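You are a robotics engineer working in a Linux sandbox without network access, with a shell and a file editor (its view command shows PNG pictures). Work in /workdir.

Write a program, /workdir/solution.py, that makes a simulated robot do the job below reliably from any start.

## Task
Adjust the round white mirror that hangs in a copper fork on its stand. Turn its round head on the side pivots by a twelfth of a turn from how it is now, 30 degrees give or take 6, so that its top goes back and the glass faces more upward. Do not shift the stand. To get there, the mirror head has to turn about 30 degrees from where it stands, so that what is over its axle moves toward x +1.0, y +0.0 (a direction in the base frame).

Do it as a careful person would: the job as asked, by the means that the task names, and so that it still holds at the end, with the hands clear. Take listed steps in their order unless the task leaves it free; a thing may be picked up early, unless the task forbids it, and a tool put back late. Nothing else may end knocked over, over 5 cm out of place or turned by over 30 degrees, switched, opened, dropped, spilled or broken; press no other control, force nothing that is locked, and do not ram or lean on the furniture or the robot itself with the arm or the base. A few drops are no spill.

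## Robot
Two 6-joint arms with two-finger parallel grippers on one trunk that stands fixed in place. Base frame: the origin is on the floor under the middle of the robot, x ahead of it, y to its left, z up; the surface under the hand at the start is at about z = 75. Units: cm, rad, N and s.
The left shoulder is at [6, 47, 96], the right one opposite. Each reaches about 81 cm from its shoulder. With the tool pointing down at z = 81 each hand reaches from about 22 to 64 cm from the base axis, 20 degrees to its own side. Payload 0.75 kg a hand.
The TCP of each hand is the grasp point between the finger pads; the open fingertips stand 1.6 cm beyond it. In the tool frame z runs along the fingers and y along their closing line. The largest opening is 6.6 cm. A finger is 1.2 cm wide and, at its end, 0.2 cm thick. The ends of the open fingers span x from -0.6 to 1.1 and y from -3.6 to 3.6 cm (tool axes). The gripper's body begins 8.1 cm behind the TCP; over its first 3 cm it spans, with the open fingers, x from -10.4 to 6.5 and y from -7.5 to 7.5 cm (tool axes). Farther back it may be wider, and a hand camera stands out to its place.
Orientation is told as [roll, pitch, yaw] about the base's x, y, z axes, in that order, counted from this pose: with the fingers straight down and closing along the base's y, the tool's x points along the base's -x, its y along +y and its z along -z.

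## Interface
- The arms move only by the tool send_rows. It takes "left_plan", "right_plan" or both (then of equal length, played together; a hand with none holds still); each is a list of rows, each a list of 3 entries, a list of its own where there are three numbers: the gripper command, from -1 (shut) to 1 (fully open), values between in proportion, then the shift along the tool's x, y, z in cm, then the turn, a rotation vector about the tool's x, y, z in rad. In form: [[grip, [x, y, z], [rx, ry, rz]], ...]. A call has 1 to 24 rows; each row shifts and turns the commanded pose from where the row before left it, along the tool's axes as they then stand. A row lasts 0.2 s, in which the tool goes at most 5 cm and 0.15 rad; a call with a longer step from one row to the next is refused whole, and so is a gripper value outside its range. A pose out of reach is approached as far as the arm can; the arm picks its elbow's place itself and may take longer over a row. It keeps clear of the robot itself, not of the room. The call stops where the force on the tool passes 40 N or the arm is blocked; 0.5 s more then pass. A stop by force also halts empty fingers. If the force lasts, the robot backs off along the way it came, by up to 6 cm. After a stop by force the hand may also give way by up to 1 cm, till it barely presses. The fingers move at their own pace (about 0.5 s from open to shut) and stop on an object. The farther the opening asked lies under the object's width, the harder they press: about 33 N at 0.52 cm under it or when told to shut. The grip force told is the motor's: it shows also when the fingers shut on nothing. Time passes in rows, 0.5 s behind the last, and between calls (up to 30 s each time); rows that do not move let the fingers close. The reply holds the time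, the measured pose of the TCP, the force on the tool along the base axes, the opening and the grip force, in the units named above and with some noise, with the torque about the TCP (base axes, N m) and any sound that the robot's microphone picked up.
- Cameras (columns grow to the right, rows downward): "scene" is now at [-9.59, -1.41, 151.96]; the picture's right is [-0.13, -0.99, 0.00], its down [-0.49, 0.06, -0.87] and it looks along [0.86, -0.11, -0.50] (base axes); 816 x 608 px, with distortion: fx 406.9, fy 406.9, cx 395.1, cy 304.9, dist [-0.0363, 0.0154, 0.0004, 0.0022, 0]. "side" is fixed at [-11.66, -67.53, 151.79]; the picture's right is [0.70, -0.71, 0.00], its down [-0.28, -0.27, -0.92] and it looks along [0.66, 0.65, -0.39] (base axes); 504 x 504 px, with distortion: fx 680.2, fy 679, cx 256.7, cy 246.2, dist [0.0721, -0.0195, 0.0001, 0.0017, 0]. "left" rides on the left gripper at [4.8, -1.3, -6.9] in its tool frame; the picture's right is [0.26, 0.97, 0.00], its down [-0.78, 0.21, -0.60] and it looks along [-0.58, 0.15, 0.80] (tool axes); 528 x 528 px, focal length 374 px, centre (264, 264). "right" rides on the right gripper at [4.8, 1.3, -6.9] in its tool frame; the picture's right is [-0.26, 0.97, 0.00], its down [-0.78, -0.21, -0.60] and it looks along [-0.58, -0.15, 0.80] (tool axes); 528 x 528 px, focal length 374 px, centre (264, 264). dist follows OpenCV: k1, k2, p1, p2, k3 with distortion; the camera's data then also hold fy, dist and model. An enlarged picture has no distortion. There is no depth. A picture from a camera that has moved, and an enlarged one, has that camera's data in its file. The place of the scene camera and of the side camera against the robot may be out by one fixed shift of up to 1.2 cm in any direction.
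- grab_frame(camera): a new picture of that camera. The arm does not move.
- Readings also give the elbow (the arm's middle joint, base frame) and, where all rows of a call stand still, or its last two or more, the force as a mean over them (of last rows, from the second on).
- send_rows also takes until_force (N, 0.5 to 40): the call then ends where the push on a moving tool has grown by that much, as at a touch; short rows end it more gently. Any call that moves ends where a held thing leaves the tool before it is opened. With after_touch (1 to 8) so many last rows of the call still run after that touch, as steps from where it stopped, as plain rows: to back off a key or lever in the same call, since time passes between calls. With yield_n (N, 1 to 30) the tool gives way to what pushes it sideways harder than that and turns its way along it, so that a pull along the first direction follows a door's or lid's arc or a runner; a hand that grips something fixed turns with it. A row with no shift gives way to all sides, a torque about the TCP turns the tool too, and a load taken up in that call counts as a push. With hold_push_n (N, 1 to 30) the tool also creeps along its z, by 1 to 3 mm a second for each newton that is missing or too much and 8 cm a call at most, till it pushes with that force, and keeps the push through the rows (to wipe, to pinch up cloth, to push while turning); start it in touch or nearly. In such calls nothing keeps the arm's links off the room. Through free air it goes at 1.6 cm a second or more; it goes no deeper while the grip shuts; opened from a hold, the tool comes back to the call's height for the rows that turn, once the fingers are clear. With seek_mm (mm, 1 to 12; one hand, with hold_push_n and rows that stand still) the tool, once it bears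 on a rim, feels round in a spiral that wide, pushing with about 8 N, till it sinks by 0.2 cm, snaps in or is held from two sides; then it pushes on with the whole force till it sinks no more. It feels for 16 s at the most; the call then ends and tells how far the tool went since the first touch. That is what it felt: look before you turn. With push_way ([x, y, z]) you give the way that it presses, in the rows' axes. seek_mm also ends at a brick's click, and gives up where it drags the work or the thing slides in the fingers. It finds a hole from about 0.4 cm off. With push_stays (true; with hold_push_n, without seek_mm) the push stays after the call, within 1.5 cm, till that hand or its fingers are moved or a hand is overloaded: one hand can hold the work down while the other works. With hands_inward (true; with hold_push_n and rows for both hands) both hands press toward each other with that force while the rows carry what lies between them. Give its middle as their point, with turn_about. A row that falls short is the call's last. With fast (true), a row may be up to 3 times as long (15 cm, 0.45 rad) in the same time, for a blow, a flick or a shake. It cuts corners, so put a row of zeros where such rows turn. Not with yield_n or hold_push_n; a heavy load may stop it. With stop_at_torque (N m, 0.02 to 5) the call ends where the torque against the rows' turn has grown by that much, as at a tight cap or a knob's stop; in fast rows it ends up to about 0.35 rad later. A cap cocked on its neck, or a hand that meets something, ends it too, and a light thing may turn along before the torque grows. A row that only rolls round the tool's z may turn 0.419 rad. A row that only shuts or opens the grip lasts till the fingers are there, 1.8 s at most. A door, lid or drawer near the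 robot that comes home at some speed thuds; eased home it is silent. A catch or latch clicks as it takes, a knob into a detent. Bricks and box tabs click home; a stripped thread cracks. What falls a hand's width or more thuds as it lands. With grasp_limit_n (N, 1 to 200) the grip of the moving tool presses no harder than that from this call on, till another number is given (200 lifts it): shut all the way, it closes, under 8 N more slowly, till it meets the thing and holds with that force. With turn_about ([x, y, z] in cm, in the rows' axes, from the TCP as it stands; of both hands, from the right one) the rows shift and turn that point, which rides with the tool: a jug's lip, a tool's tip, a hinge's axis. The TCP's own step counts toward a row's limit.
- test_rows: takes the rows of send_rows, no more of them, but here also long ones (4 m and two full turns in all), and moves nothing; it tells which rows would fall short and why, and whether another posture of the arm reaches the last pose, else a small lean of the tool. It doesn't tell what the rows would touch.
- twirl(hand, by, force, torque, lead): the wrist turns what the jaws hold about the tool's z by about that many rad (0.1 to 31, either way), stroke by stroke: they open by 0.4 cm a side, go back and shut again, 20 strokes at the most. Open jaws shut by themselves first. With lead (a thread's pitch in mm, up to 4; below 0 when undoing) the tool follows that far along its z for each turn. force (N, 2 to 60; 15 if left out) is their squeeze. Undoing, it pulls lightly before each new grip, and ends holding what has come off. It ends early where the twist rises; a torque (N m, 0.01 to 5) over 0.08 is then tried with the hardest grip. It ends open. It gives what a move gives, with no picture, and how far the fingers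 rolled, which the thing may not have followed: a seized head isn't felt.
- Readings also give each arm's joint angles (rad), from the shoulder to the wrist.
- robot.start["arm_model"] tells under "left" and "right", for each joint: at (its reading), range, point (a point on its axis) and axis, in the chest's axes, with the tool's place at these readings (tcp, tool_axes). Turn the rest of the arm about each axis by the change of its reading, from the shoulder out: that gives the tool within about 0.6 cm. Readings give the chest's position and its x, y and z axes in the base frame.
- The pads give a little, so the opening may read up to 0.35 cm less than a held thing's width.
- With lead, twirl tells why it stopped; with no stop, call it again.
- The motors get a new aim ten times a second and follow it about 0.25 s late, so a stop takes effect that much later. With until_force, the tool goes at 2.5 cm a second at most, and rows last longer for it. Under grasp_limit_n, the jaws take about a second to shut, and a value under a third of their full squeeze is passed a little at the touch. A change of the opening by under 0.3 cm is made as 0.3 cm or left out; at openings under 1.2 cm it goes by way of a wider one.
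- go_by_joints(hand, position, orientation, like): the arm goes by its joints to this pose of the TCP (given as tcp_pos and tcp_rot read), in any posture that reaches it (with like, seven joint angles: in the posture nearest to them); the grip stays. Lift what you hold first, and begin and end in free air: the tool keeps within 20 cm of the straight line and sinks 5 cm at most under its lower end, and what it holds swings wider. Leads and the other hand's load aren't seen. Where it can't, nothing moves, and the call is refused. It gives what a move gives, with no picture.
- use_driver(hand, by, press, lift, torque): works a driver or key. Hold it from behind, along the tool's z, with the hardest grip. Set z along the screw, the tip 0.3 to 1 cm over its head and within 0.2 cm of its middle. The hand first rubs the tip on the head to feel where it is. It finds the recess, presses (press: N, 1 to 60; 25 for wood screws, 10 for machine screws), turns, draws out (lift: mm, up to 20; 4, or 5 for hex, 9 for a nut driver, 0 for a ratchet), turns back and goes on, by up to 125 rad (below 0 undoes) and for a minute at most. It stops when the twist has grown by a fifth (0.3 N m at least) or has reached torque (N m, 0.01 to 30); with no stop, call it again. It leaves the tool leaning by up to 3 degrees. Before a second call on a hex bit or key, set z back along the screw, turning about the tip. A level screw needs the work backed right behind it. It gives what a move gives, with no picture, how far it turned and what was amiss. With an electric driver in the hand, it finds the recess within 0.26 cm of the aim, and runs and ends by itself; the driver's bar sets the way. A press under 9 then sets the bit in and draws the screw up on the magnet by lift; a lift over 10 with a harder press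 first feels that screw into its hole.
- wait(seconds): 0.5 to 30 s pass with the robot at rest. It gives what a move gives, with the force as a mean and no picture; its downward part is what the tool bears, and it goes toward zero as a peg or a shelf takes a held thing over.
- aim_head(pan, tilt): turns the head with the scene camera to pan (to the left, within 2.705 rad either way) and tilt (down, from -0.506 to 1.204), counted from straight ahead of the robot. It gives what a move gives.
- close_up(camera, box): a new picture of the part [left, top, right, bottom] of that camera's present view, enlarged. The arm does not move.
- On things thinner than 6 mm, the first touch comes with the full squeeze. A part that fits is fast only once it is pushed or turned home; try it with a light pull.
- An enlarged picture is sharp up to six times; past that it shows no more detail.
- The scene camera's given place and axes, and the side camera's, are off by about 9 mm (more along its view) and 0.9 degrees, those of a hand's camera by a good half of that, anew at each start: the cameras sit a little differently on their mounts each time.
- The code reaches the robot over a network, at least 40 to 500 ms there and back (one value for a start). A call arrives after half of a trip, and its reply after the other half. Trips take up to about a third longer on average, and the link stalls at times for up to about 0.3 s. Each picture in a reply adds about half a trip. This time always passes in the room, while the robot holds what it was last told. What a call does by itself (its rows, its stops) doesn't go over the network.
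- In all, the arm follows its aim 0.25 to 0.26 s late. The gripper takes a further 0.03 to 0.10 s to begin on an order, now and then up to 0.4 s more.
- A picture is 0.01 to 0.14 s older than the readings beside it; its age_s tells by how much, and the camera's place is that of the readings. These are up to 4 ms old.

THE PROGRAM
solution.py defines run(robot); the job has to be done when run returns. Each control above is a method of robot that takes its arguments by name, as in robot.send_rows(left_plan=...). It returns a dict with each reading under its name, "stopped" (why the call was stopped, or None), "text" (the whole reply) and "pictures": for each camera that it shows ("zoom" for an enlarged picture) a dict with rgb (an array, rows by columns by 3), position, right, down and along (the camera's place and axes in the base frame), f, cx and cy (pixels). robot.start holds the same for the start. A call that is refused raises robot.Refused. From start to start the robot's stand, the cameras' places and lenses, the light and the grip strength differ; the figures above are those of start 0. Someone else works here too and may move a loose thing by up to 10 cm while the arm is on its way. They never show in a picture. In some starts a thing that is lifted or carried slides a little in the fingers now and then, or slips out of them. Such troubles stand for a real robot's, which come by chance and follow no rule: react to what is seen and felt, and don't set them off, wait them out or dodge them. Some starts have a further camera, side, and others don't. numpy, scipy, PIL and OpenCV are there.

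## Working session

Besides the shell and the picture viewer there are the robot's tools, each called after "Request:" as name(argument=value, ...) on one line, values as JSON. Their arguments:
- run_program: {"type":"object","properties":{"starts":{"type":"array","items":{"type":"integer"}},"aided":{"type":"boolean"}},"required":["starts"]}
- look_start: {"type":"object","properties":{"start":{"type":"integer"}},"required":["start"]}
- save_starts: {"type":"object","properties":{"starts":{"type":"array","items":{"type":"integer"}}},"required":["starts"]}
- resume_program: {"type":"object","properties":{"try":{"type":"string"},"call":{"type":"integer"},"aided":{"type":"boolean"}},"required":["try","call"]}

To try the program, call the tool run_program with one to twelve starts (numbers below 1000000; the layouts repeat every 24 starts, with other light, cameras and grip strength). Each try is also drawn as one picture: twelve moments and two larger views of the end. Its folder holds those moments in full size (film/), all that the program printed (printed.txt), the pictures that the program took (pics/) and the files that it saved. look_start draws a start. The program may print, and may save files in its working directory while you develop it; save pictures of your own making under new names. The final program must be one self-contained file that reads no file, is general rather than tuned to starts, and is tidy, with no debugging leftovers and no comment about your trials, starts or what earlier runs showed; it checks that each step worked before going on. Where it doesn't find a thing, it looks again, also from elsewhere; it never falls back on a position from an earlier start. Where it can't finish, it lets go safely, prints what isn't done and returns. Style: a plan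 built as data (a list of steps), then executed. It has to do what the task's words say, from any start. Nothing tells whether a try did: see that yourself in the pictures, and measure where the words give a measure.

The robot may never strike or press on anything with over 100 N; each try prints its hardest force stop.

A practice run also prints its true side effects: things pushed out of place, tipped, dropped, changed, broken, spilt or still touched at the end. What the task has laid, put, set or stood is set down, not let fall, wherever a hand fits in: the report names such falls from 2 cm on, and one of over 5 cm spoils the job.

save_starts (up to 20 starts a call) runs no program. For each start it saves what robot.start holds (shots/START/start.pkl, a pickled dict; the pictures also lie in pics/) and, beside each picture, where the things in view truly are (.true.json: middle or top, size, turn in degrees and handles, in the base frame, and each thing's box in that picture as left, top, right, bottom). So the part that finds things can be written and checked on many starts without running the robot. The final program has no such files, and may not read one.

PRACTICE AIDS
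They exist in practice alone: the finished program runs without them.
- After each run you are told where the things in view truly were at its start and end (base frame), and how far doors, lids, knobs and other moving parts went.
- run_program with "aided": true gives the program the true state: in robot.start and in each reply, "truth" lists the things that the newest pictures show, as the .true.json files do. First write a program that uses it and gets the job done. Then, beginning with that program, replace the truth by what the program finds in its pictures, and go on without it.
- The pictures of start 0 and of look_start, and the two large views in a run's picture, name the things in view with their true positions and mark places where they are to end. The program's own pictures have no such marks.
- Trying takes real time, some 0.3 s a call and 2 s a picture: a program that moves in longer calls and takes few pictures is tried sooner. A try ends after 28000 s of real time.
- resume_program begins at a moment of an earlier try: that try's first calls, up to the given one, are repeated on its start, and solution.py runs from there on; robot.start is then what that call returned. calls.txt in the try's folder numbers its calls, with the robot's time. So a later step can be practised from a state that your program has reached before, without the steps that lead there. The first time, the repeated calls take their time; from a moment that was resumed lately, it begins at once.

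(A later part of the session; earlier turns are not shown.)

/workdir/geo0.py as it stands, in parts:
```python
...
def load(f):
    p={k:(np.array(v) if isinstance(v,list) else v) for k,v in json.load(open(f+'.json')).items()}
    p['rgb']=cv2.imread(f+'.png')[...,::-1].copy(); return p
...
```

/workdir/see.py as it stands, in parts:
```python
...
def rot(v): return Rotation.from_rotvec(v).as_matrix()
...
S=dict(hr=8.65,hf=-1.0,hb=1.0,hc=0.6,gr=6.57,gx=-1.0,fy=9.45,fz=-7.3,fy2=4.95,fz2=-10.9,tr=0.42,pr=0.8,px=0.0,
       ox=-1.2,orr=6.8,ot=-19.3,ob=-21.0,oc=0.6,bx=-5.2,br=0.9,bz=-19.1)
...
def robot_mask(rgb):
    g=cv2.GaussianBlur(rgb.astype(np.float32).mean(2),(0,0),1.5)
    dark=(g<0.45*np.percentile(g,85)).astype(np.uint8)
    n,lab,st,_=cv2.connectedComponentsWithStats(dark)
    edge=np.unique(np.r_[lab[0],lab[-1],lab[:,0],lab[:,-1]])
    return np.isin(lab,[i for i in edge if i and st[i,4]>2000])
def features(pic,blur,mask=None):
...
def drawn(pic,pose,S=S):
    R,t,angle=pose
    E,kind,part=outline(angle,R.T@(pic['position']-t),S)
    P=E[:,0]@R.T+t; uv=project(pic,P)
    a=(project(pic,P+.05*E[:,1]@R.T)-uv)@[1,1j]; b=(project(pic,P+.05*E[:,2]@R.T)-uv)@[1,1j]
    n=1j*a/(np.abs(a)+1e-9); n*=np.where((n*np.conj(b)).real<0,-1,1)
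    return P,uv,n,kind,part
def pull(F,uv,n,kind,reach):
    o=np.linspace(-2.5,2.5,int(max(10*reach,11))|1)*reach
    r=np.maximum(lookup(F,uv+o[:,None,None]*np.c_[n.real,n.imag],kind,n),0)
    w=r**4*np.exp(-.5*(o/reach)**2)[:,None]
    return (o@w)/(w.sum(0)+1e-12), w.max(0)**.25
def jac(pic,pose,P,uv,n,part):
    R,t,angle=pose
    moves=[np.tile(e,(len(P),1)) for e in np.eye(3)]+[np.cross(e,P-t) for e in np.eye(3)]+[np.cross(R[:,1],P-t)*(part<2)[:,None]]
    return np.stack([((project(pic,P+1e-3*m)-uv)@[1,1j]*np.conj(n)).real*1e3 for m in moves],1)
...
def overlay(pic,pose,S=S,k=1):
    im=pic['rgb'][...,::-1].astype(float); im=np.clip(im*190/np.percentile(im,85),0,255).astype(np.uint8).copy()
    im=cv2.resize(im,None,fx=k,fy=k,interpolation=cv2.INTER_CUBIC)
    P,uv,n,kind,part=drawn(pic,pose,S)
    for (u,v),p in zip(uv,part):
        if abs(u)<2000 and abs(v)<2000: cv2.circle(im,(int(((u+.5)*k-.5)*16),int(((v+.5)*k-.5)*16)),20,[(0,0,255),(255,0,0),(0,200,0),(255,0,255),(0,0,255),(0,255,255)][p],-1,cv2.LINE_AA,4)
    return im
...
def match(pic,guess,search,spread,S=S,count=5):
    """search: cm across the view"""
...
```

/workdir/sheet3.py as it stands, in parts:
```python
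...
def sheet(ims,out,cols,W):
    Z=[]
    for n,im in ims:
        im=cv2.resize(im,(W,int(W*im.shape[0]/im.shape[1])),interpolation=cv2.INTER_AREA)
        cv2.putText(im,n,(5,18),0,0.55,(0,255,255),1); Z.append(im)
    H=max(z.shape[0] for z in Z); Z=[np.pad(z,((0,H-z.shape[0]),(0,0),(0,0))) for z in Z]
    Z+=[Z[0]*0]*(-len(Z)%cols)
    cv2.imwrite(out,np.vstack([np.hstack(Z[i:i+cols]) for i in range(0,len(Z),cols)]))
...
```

View /tmp/a.png

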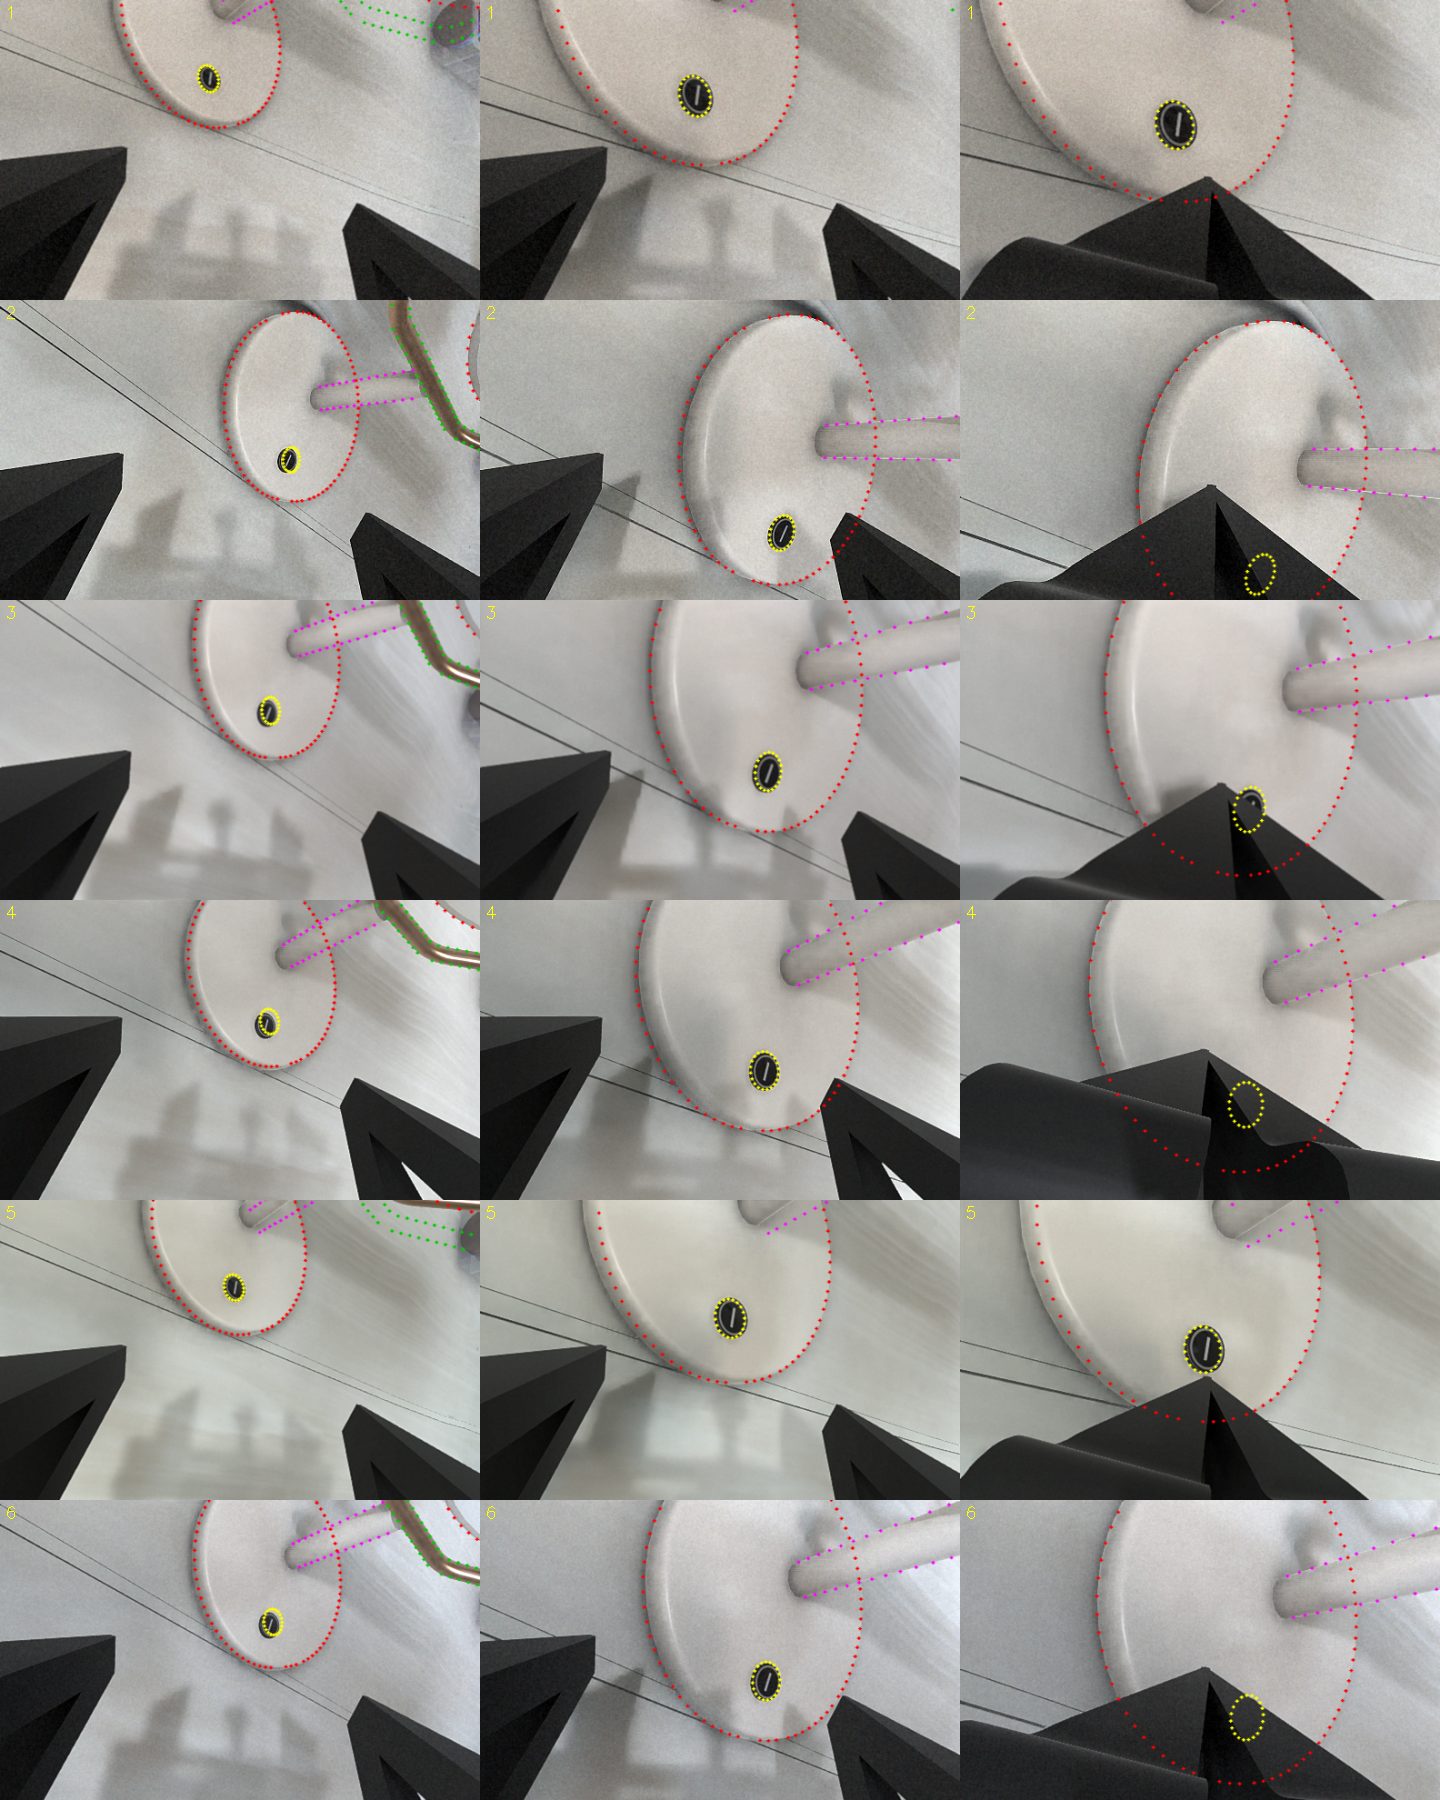

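```bash
cd /workdir; cat > t4.py <<'E'
from see import *; import see; from geo0 import load; from sheet3 import sheet; import glob,sys,time,pickle,warnings
warnings.simplefilter('ignore')
np.set_printoptions(precision=2,suppress=True,linewidth=190)
V=[v for v in pickle.load(open('V.pkl','rb')) if v[1]=='zoom' or (v[1]=='right' and v[2]<2) or (v[1]=='left' and v[2]<2 and v[0][14] not in '15')]
C=np.array([51.2,-5,96])
for f,a in (('runs/003_start0/pics/002_zoom.png',0),('runs/003_start0/pics/001_zoom.png',0),('runs/008_start0/pics/043_zoom.png',28.6)):
    p=load(f[:-4]); V.append((f,'zoom',0,match(p,(np.eye(3),C,np.radians(a)),3,np.array([2,2,2,.02,.02,.03,.001]))[0][0]))
pics=[load(v[0][:-4]) for v in V]; poses=[v[3] for v in V]
Fs=[features(p,1.2,robot_mask(p['rgb'])) for p in pics]
keys=list(S); sig=np.array([.002 if k in('ob','ox','orr','bx') else .3 for k in keys]); s0=np.array([S[k] for k in keys]); s=s0.copy()
for it,reach in enumerate([4]*6+[3]*8+[2]*10+[1.5]*8):
    cur=dict(zip(keys,s)); H=np.diag(sig**-2.); b=(s0-s)/sig**2; keep=[]; tot=0
    for pic,F,pose,v in zip(pics,Fs,poses,V):
        P,uv,n,kind,part=drawn(pic,pose,cur); e,w=pull(F,uv,n,kind,reach); tot+=w.sum()
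        J=jac(pic,pose,P,uv,n,part)[:,:6]; w=w**2/(reach+1)**2
        K=np.zeros((len(P),len(keys)))
        for j,k in enumerate(keys):
            u2=drawn(pic,pose,{**cur,k:cur[k]+1e-5})[1]
            if len(u2)==len(uv): K[:,j]=np.clip(((u2-uv)@[1,1j]*np.conj(n)).real*1e5,-200,200)
        sp=np.array([3,3,3,.02,.02,.02]) if v[1]=='zoom' else np.array([3,3,3,.1,.1,.1])
        off=np.r_[0,0,0,-Rotation.from_matrix(pose[0]).as_rotvec()]
        A=(J.T*w)@J+np.diag(sp**-2.); B=(J.T*w)@K; g=(J.T*w)@e+off/sp**2; Ai=np.linalg.inv(A)
        H+=(K.T*w)@K-B.T@Ai@B; b+=(K.T*w)@e-B.T@Ai@g; keep.append((Ai,B,g))
    ds=np.linalg.solve(H,b); s=s+ds
    for i,(Ai,B,g) in enumerate(keep):
        d=Ai@(g-B@ds); R,t,a=poses[i]; poses[i]=(rot(d[3:])@R,t+d[:3],a)
    if it%8==7: print(it,round(tot),{k:round(float(x),2) for k,x in zip(keys,s)})
print(np.sqrt(np.diag(np.linalg.inv(H))))
cur=dict(zip(keys,s)); pickle.dump(cur,open('S.pkl','wb'))
z=[i for i,v in enumerate(V) if v[1]=='zoom']
print(np.array([np.r_[poses[i][1],np.degrees(Rotation.from_matrix(poses[i][0]).as_rotvec())] for i in z]))
sheet([(V[i][0][5:],overlay(pics[i],poses[i],cur)) for i in (z[1],z[-3],z[-1],5)],'/tmp/a.png',2,900)
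E
time python3 t4.py
```

```text
7 7376 {'hr': 8.46, 'hf': -1.19, 'hb': 0.25, 'hc': 0.38, 'gr': 6.54, 'gx': -1.42, 'fy': 9.47, 'fz': -7.3, 'fy2': 5.15, 'fz2': -11.2, 'tr': 0.41, 'pr': 0.75, 'px': 0.08, 'ox': -1.2, 'orr': 6.8, 'ot': -19.57, 'ob': -21.0, 'oc': 0.86, 'bx': -5.2, 'br': 0.83, 'bz': -19.73}
15 7237 {'hr': 8.5, 'hf': -1.19, 'hb': 0.25, 'hc': 0.41, 'gr': 6.55, 'gx': -1.4, 'fy': 9.5, 'fz': -7.3, 'fy2': 5.17, 'fz2': -11.28, 'tr': 0.41, 'pr': 0.76, 'px': 0.1, 'ox': -1.2, 'orr': 6.8, 'ot': -19.73, 'ob': -21.0, 'oc': 0.85, 'bx': -5.2, 'br': 0.85, 'bz': -19.89}
23 7235 {'hr': 8.53, 'hf': -1.16, 'hb': 0.31, 'hc': 0.43, 'gr': 6.56, 'gx': -1.32, 'fy': 9.51, 'fz': -7.3, 'fy2': 5.15, 'fz2': -11.28, 'tr': 0.41, 'pr': 0.77, 'px': 0.09, 'ox': -1.2, 'orr': 6.8, 'ot': -19.8, 'ob': -21.0, 'oc': 0.79, 'bx': -5.2, 'br': 0.86, 'bz': -19.97}
31 7108 {'hr': 8.55, 'hf': -1.12, 'hb': 0.42, 'hc': 0.47, 'gr': 6.57, 'gx': -1.19, 'fy': 9.5, 'fz': -7.3, 'fy2': 5.09, 'fz2': -11.26, 'tr': 0.41, 'pr': 0.77, 'px': 0.08, 'ox': -1.2, 'orr': 6.8, 'ot': -19.9, 'ob': -21.0, 'oc': 0.72, 'bx': -5.2, 'br': 0.88, 'bz': -20.0}
[0.02 0.03 0.04 0.07 0.01 0.02 0.01 0.3  0.03 0.02 0.   0.01 0.02 0.   0.   0.11 0.   0.14 0.   0.01 0.03]
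[[ 47.47  -9.15  94.77   0.15  -0.49  -0.08]
 [ 47.85  -5.82  95.58  -0.51  -0.3   -0.69]
 [ 50.32  -5.28  96.27   0.53  -0.16  -0.38]
 [ 49.79 -11.32  94.68  -0.64  -0.68  -0.88]
 [ 49.13  -4.65  93.15   0.19   0.21   0.47]
 [ 53.12  -3.44  96.27  -0.31  -0.57   0.4 ]
 [ 45.53  -9.43  96.     0.35   0.16   0.17]
 [ 48.29  -4.75  96.19   0.55  -0.55  -0.82]
 [ 51.11  -4.34  96.18  -0.86  -0.56   0.71]
 [ 51.14  -4.34  96.14  -0.94  -0.46   0.69]
 [ 51.22  -3.63  96.41  -0.69  -1.06  -0.12]]
real	0m33.096s
user	0m32.856s
sys	0m0.396s
```

View /tmp/a.png

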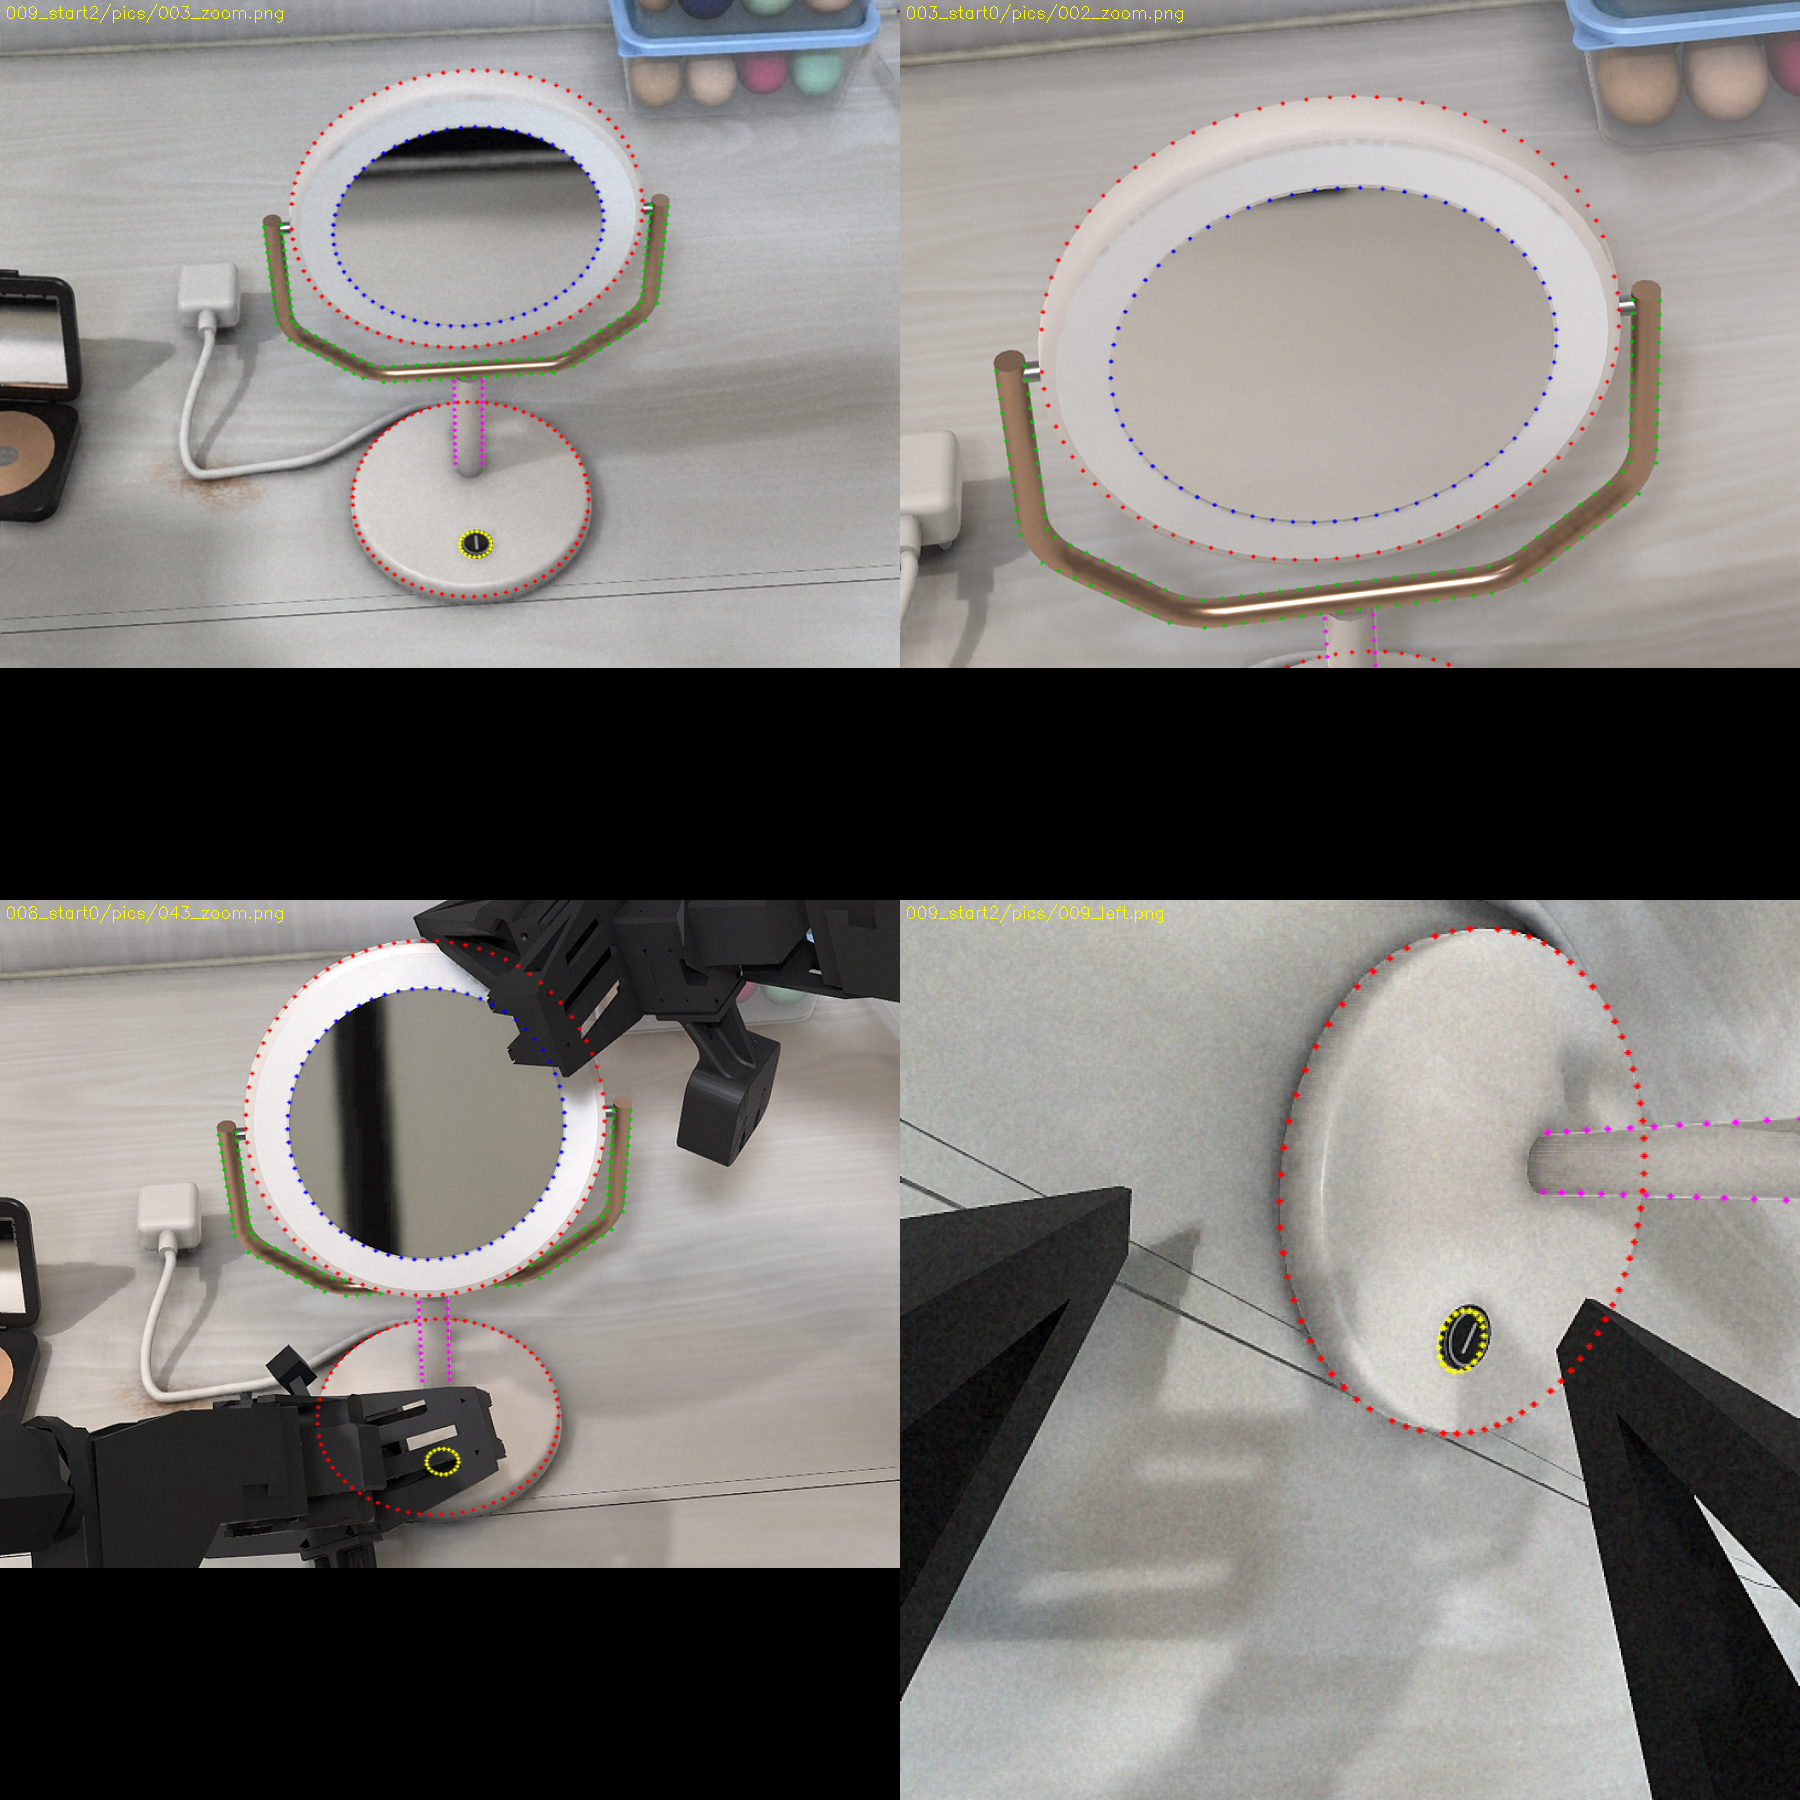

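```bash
cd /workdir; sed -i "s/k in('ob','ox','orr','bx')/k in('ox','bx','bz','ot','fy','px','fz')/; s/^keys=list(S);/S.update(bz=-19.15,ot=-19.3,fy=9.44,fz2=-11.1,ob=-20.6); keys=list(S);/; s/\[4\]\*6+\[3\]\*8+\[2\]\*10+\[1.5\]\*8/[4]*4+[3]*6+[2]*14+[1.5]*24/" t4.py; time python3 t4.py
```

```text
7 7266 {'hr': 8.44, 'hf': -1.18, 'hb': 0.22, 'hc': 0.48, 'gr': 6.49, 'gx': -1.4, 'fy': 9.44, 'fz': -7.3, 'fy2': 5.05, 'fz2': -11.03, 'tr': 0.41, 'pr': 0.74, 'px': 0.0, 'ox': -1.2, 'orr': 6.63, 'ot': -19.3, 'ob': -20.52, 'oc': 0.5, 'bx': -5.2, 'br': 0.79, 'bz': -19.15}
15 7131 {'hr': 8.48, 'hf': -1.14, 'hb': 0.2, 'hc': 0.47, 'gr': 6.49, 'gx': -1.37, 'fy': 9.44, 'fz': -7.3, 'fy2': 5.05, 'fz2': -11.05, 'tr': 0.41, 'pr': 0.75, 'px': 0.0, 'ox': -1.2, 'orr': 6.63, 'ot': -19.3, 'ob': -20.27, 'oc': 0.61, 'bx': -5.2, 'br': 0.78, 'bz': -19.15}
23 7136 {'hr': 8.49, 'hf': -1.13, 'hb': 0.23, 'hc': 0.48, 'gr': 6.5, 'gx': -1.32, 'fy': 9.44, 'fz': -7.3, 'fy2': 5.04, 'fz2': -11.04, 'tr': 0.41, 'pr': 0.75, 'px': 0.0, 'ox': -1.2, 'orr': 6.65, 'ot': -19.3, 'ob': -20.13, 'oc': 0.65, 'bx': -5.2, 'br': 0.77, 'bz': -19.15}
31 7020 {'hr': 8.51, 'hf': -1.07, 'hb': 0.29, 'hc': 0.44, 'gr': 6.5, 'gx': -1.24, 'fy': 9.44, 'fz': -7.3, 'fy2': 5.0, 'fz2': -11.02, 'tr': 0.41, 'pr': 0.75, 'px': 0.0, 'ox': -1.2, 'orr': 6.66, 'ot': -19.3, 'ob': -20.09, 'oc': 0.7, 'bx': -5.2, 'br': 0.77, 'bz': -19.15}
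39 7048 {'hr': 8.53, 'hf': -1.06, 'hb': 0.42, 'hc': 0.51, 'gr': 6.52, 'gx': -1.11, 'fy': 9.44, 'fz': -7.3, 'fy2': 4.96, 'fz2': -10.98, 'tr': 0.41, 'pr': 0.75, 'px': 0.0, 'ox': -1.2, 'orr': 6.68, 'ot': -19.3, 'ob': -20.04, 'oc': 0.74, 'bx': -5.2, 'br': 0.77, 'bz': -19.15}
47 8242 {'hr': 8.53, 'hf': -1.07, 'hb': 0.52, 'hc': 0.64, 'gr': 6.52, 'gx': -1.01, 'fy': 9.44, 'fz': -7.3, 'fy2': 4.88, 'fz2': -10.89, 'tr': 0.41, 'pr': 0.75, 'px': 0.0, 'ox': -1.2, 'orr': 6.69, 'ot': -19.3, 'ob': -19.73, 'oc': 0.5, 'bx': -5.2, 'br': 0.76, 'bz': -19.15}
[0.01 0.03 0.03 0.07 0.01 0.02 0.   0.   0.04 0.02 0.   0.01 0.   0.   0.01 0.   0.02 0.02 0.   0.01 0.  ]
[[ 47.13  -9.11  94.92   0.29   0.07   0.08]
 [ 47.52  -5.79  95.72  -0.48   0.29  -0.65]
 [ 49.99  -5.26  96.39   0.61   0.48  -0.34]
 [ 49.41 -11.27  94.86  -0.48  -0.12  -0.71]
 [ 48.79  -4.63  93.3    0.23   0.81   0.5 ]
 [ 52.78  -3.43  96.4   -0.27   0.09   0.39]
 [ 45.17  -9.39  96.16   0.53   0.68   0.33]
 [ 47.95  -4.73  96.32   0.59   0.03  -0.8 ]
 [ 50.71  -4.33  96.37  -0.8   -0.09   0.7 ]
 [ 50.82  -4.32  96.27  -0.93   0.11   0.68]
 [ 50.82  -3.61  96.69  -0.69  -0.03  -0.02]]
real	0m50.276s
user	0m50.068s
sys	0m0.396s
```

View /tmp/a.png

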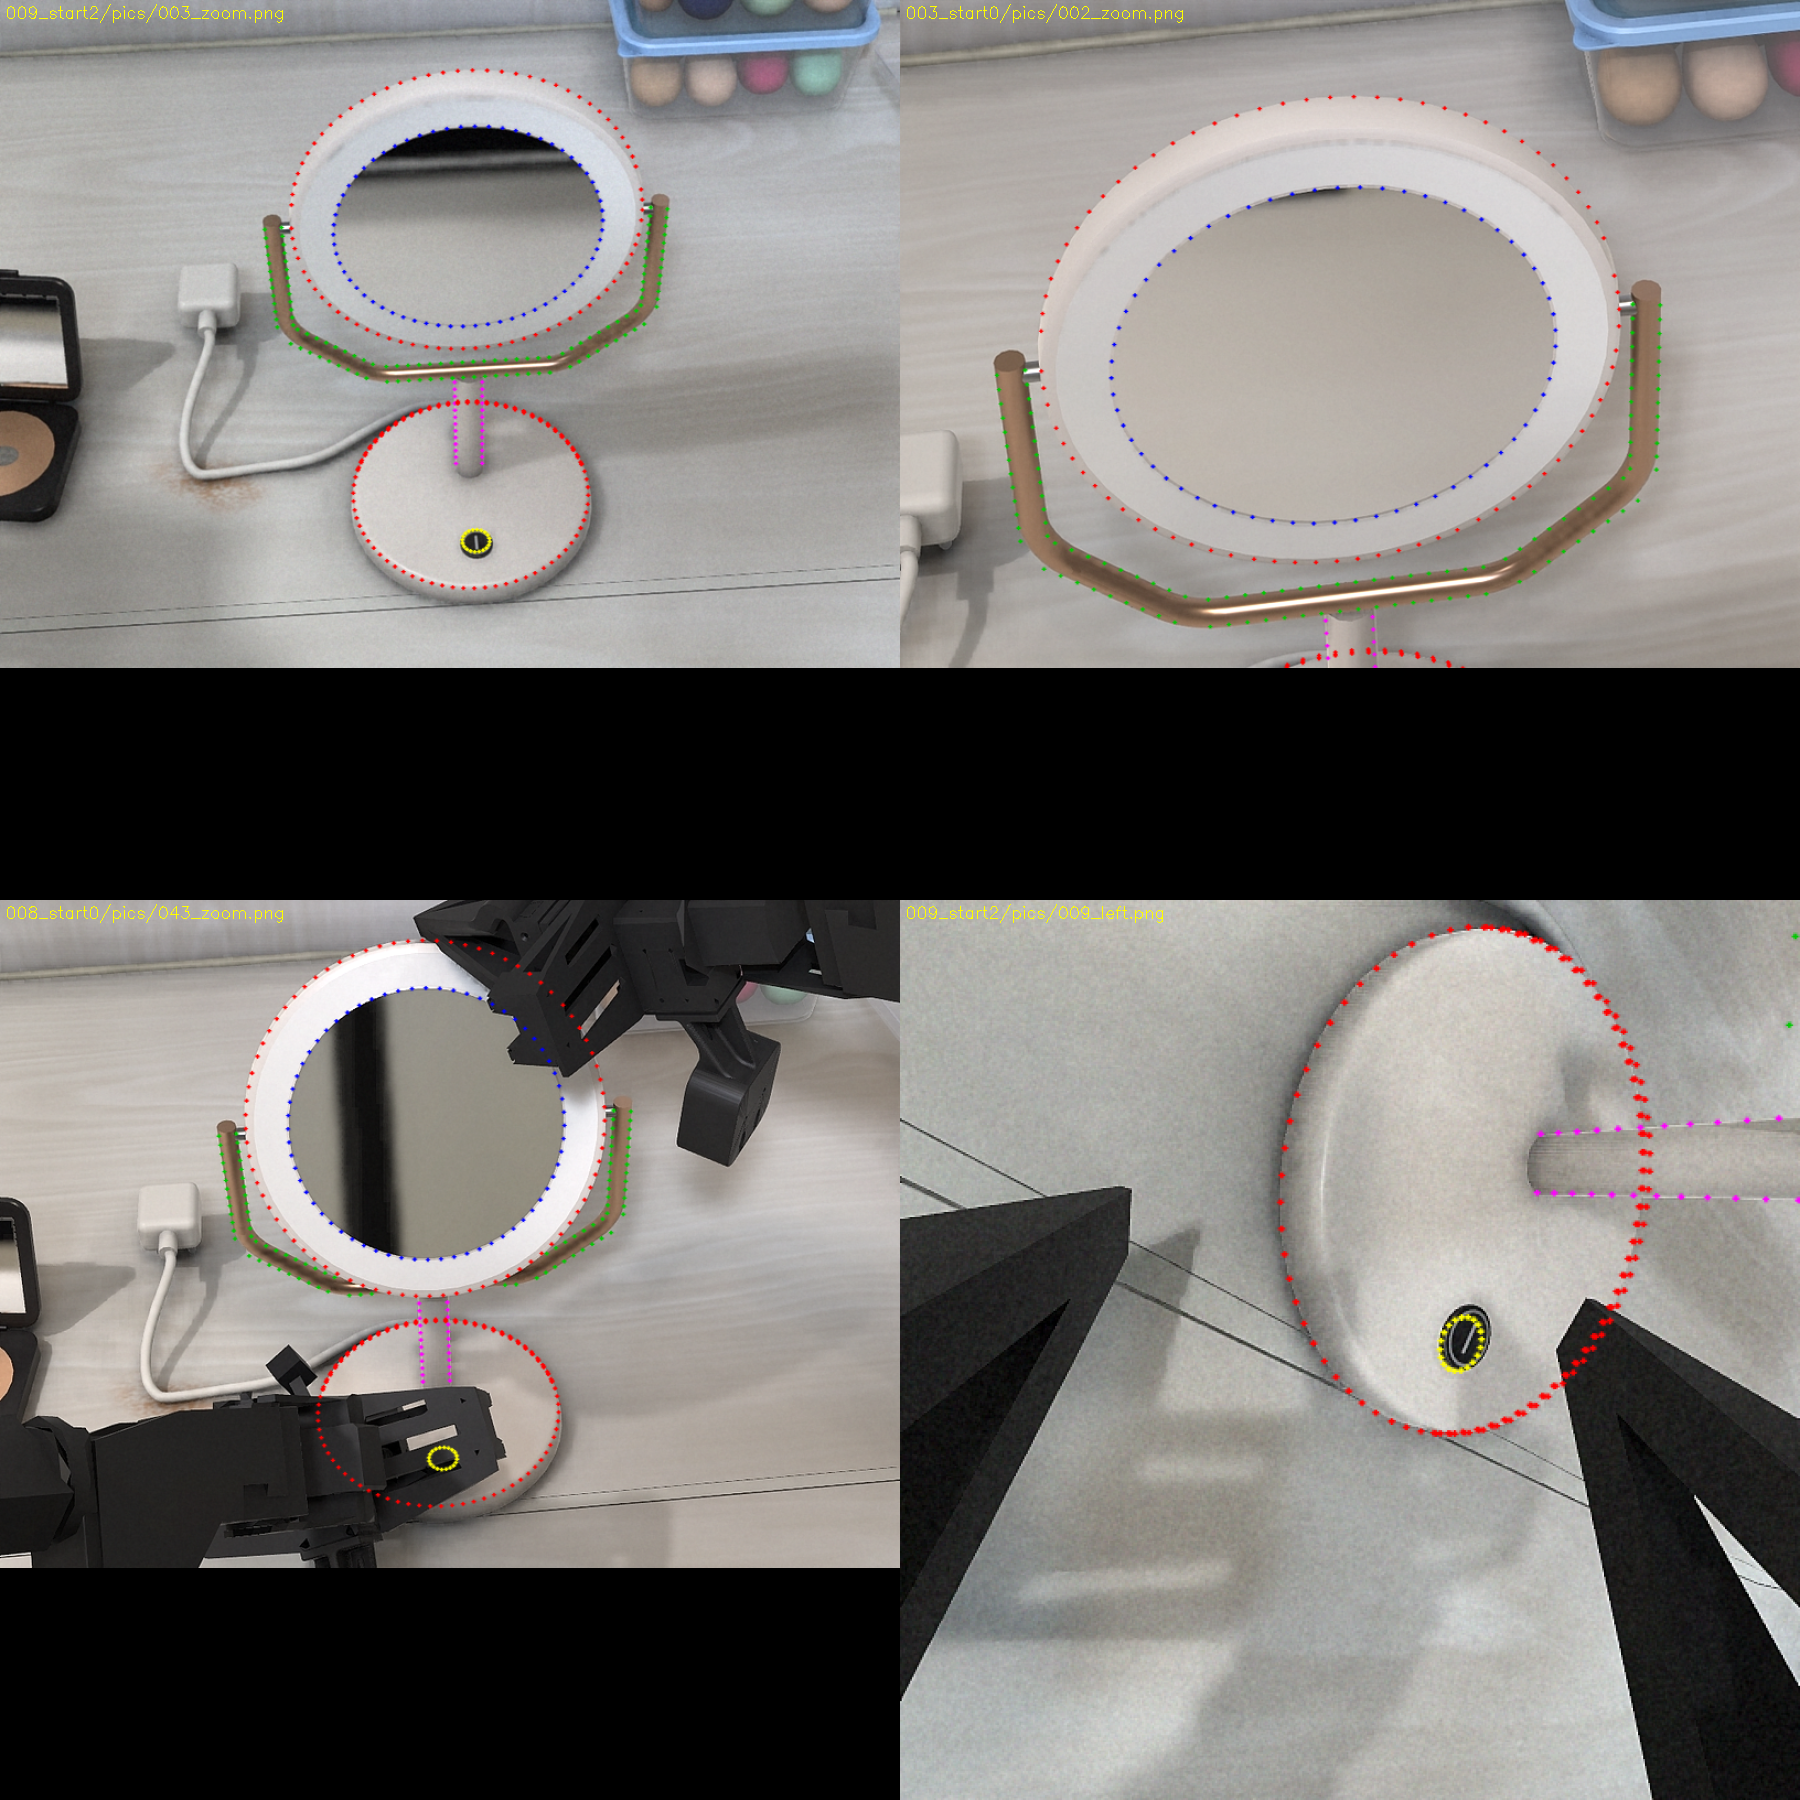

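```bash
cd /workdir; python3 - <<'E'
import cv2,numpy as np
def crop(f,b,k):
    im=cv2.imread(f)[b[1]:b[3],b[0]:b[2]].astype(float); lo,hi=np.percentile(im,[3,99.5]); lo=max(lo,hi*.35)
    return cv2.resize(np.clip((im-lo)/(hi-lo)*255,0,255).astype(np.uint8),(k,k),interpolation=cv2.INTER_CUBIC)
a=crop('runs/009_start2/pics/003_zoom.png',(300,330,560,590),700)
b=crop('runs/009_start2/pics/007_left.png',(200,0,460,260),700)
c=crop('runs/009_start6/pics/017_right.png',(200,20,500,320),700)
d=crop('runs/009_start2/pics/021_right.png',(170,60,490,380),700)
cv2.imwrite('/tmp/a.png',np.vstack([np.hstack([a,b]),np.hstack([c,d])]))
E
```

```text
(no output)
```

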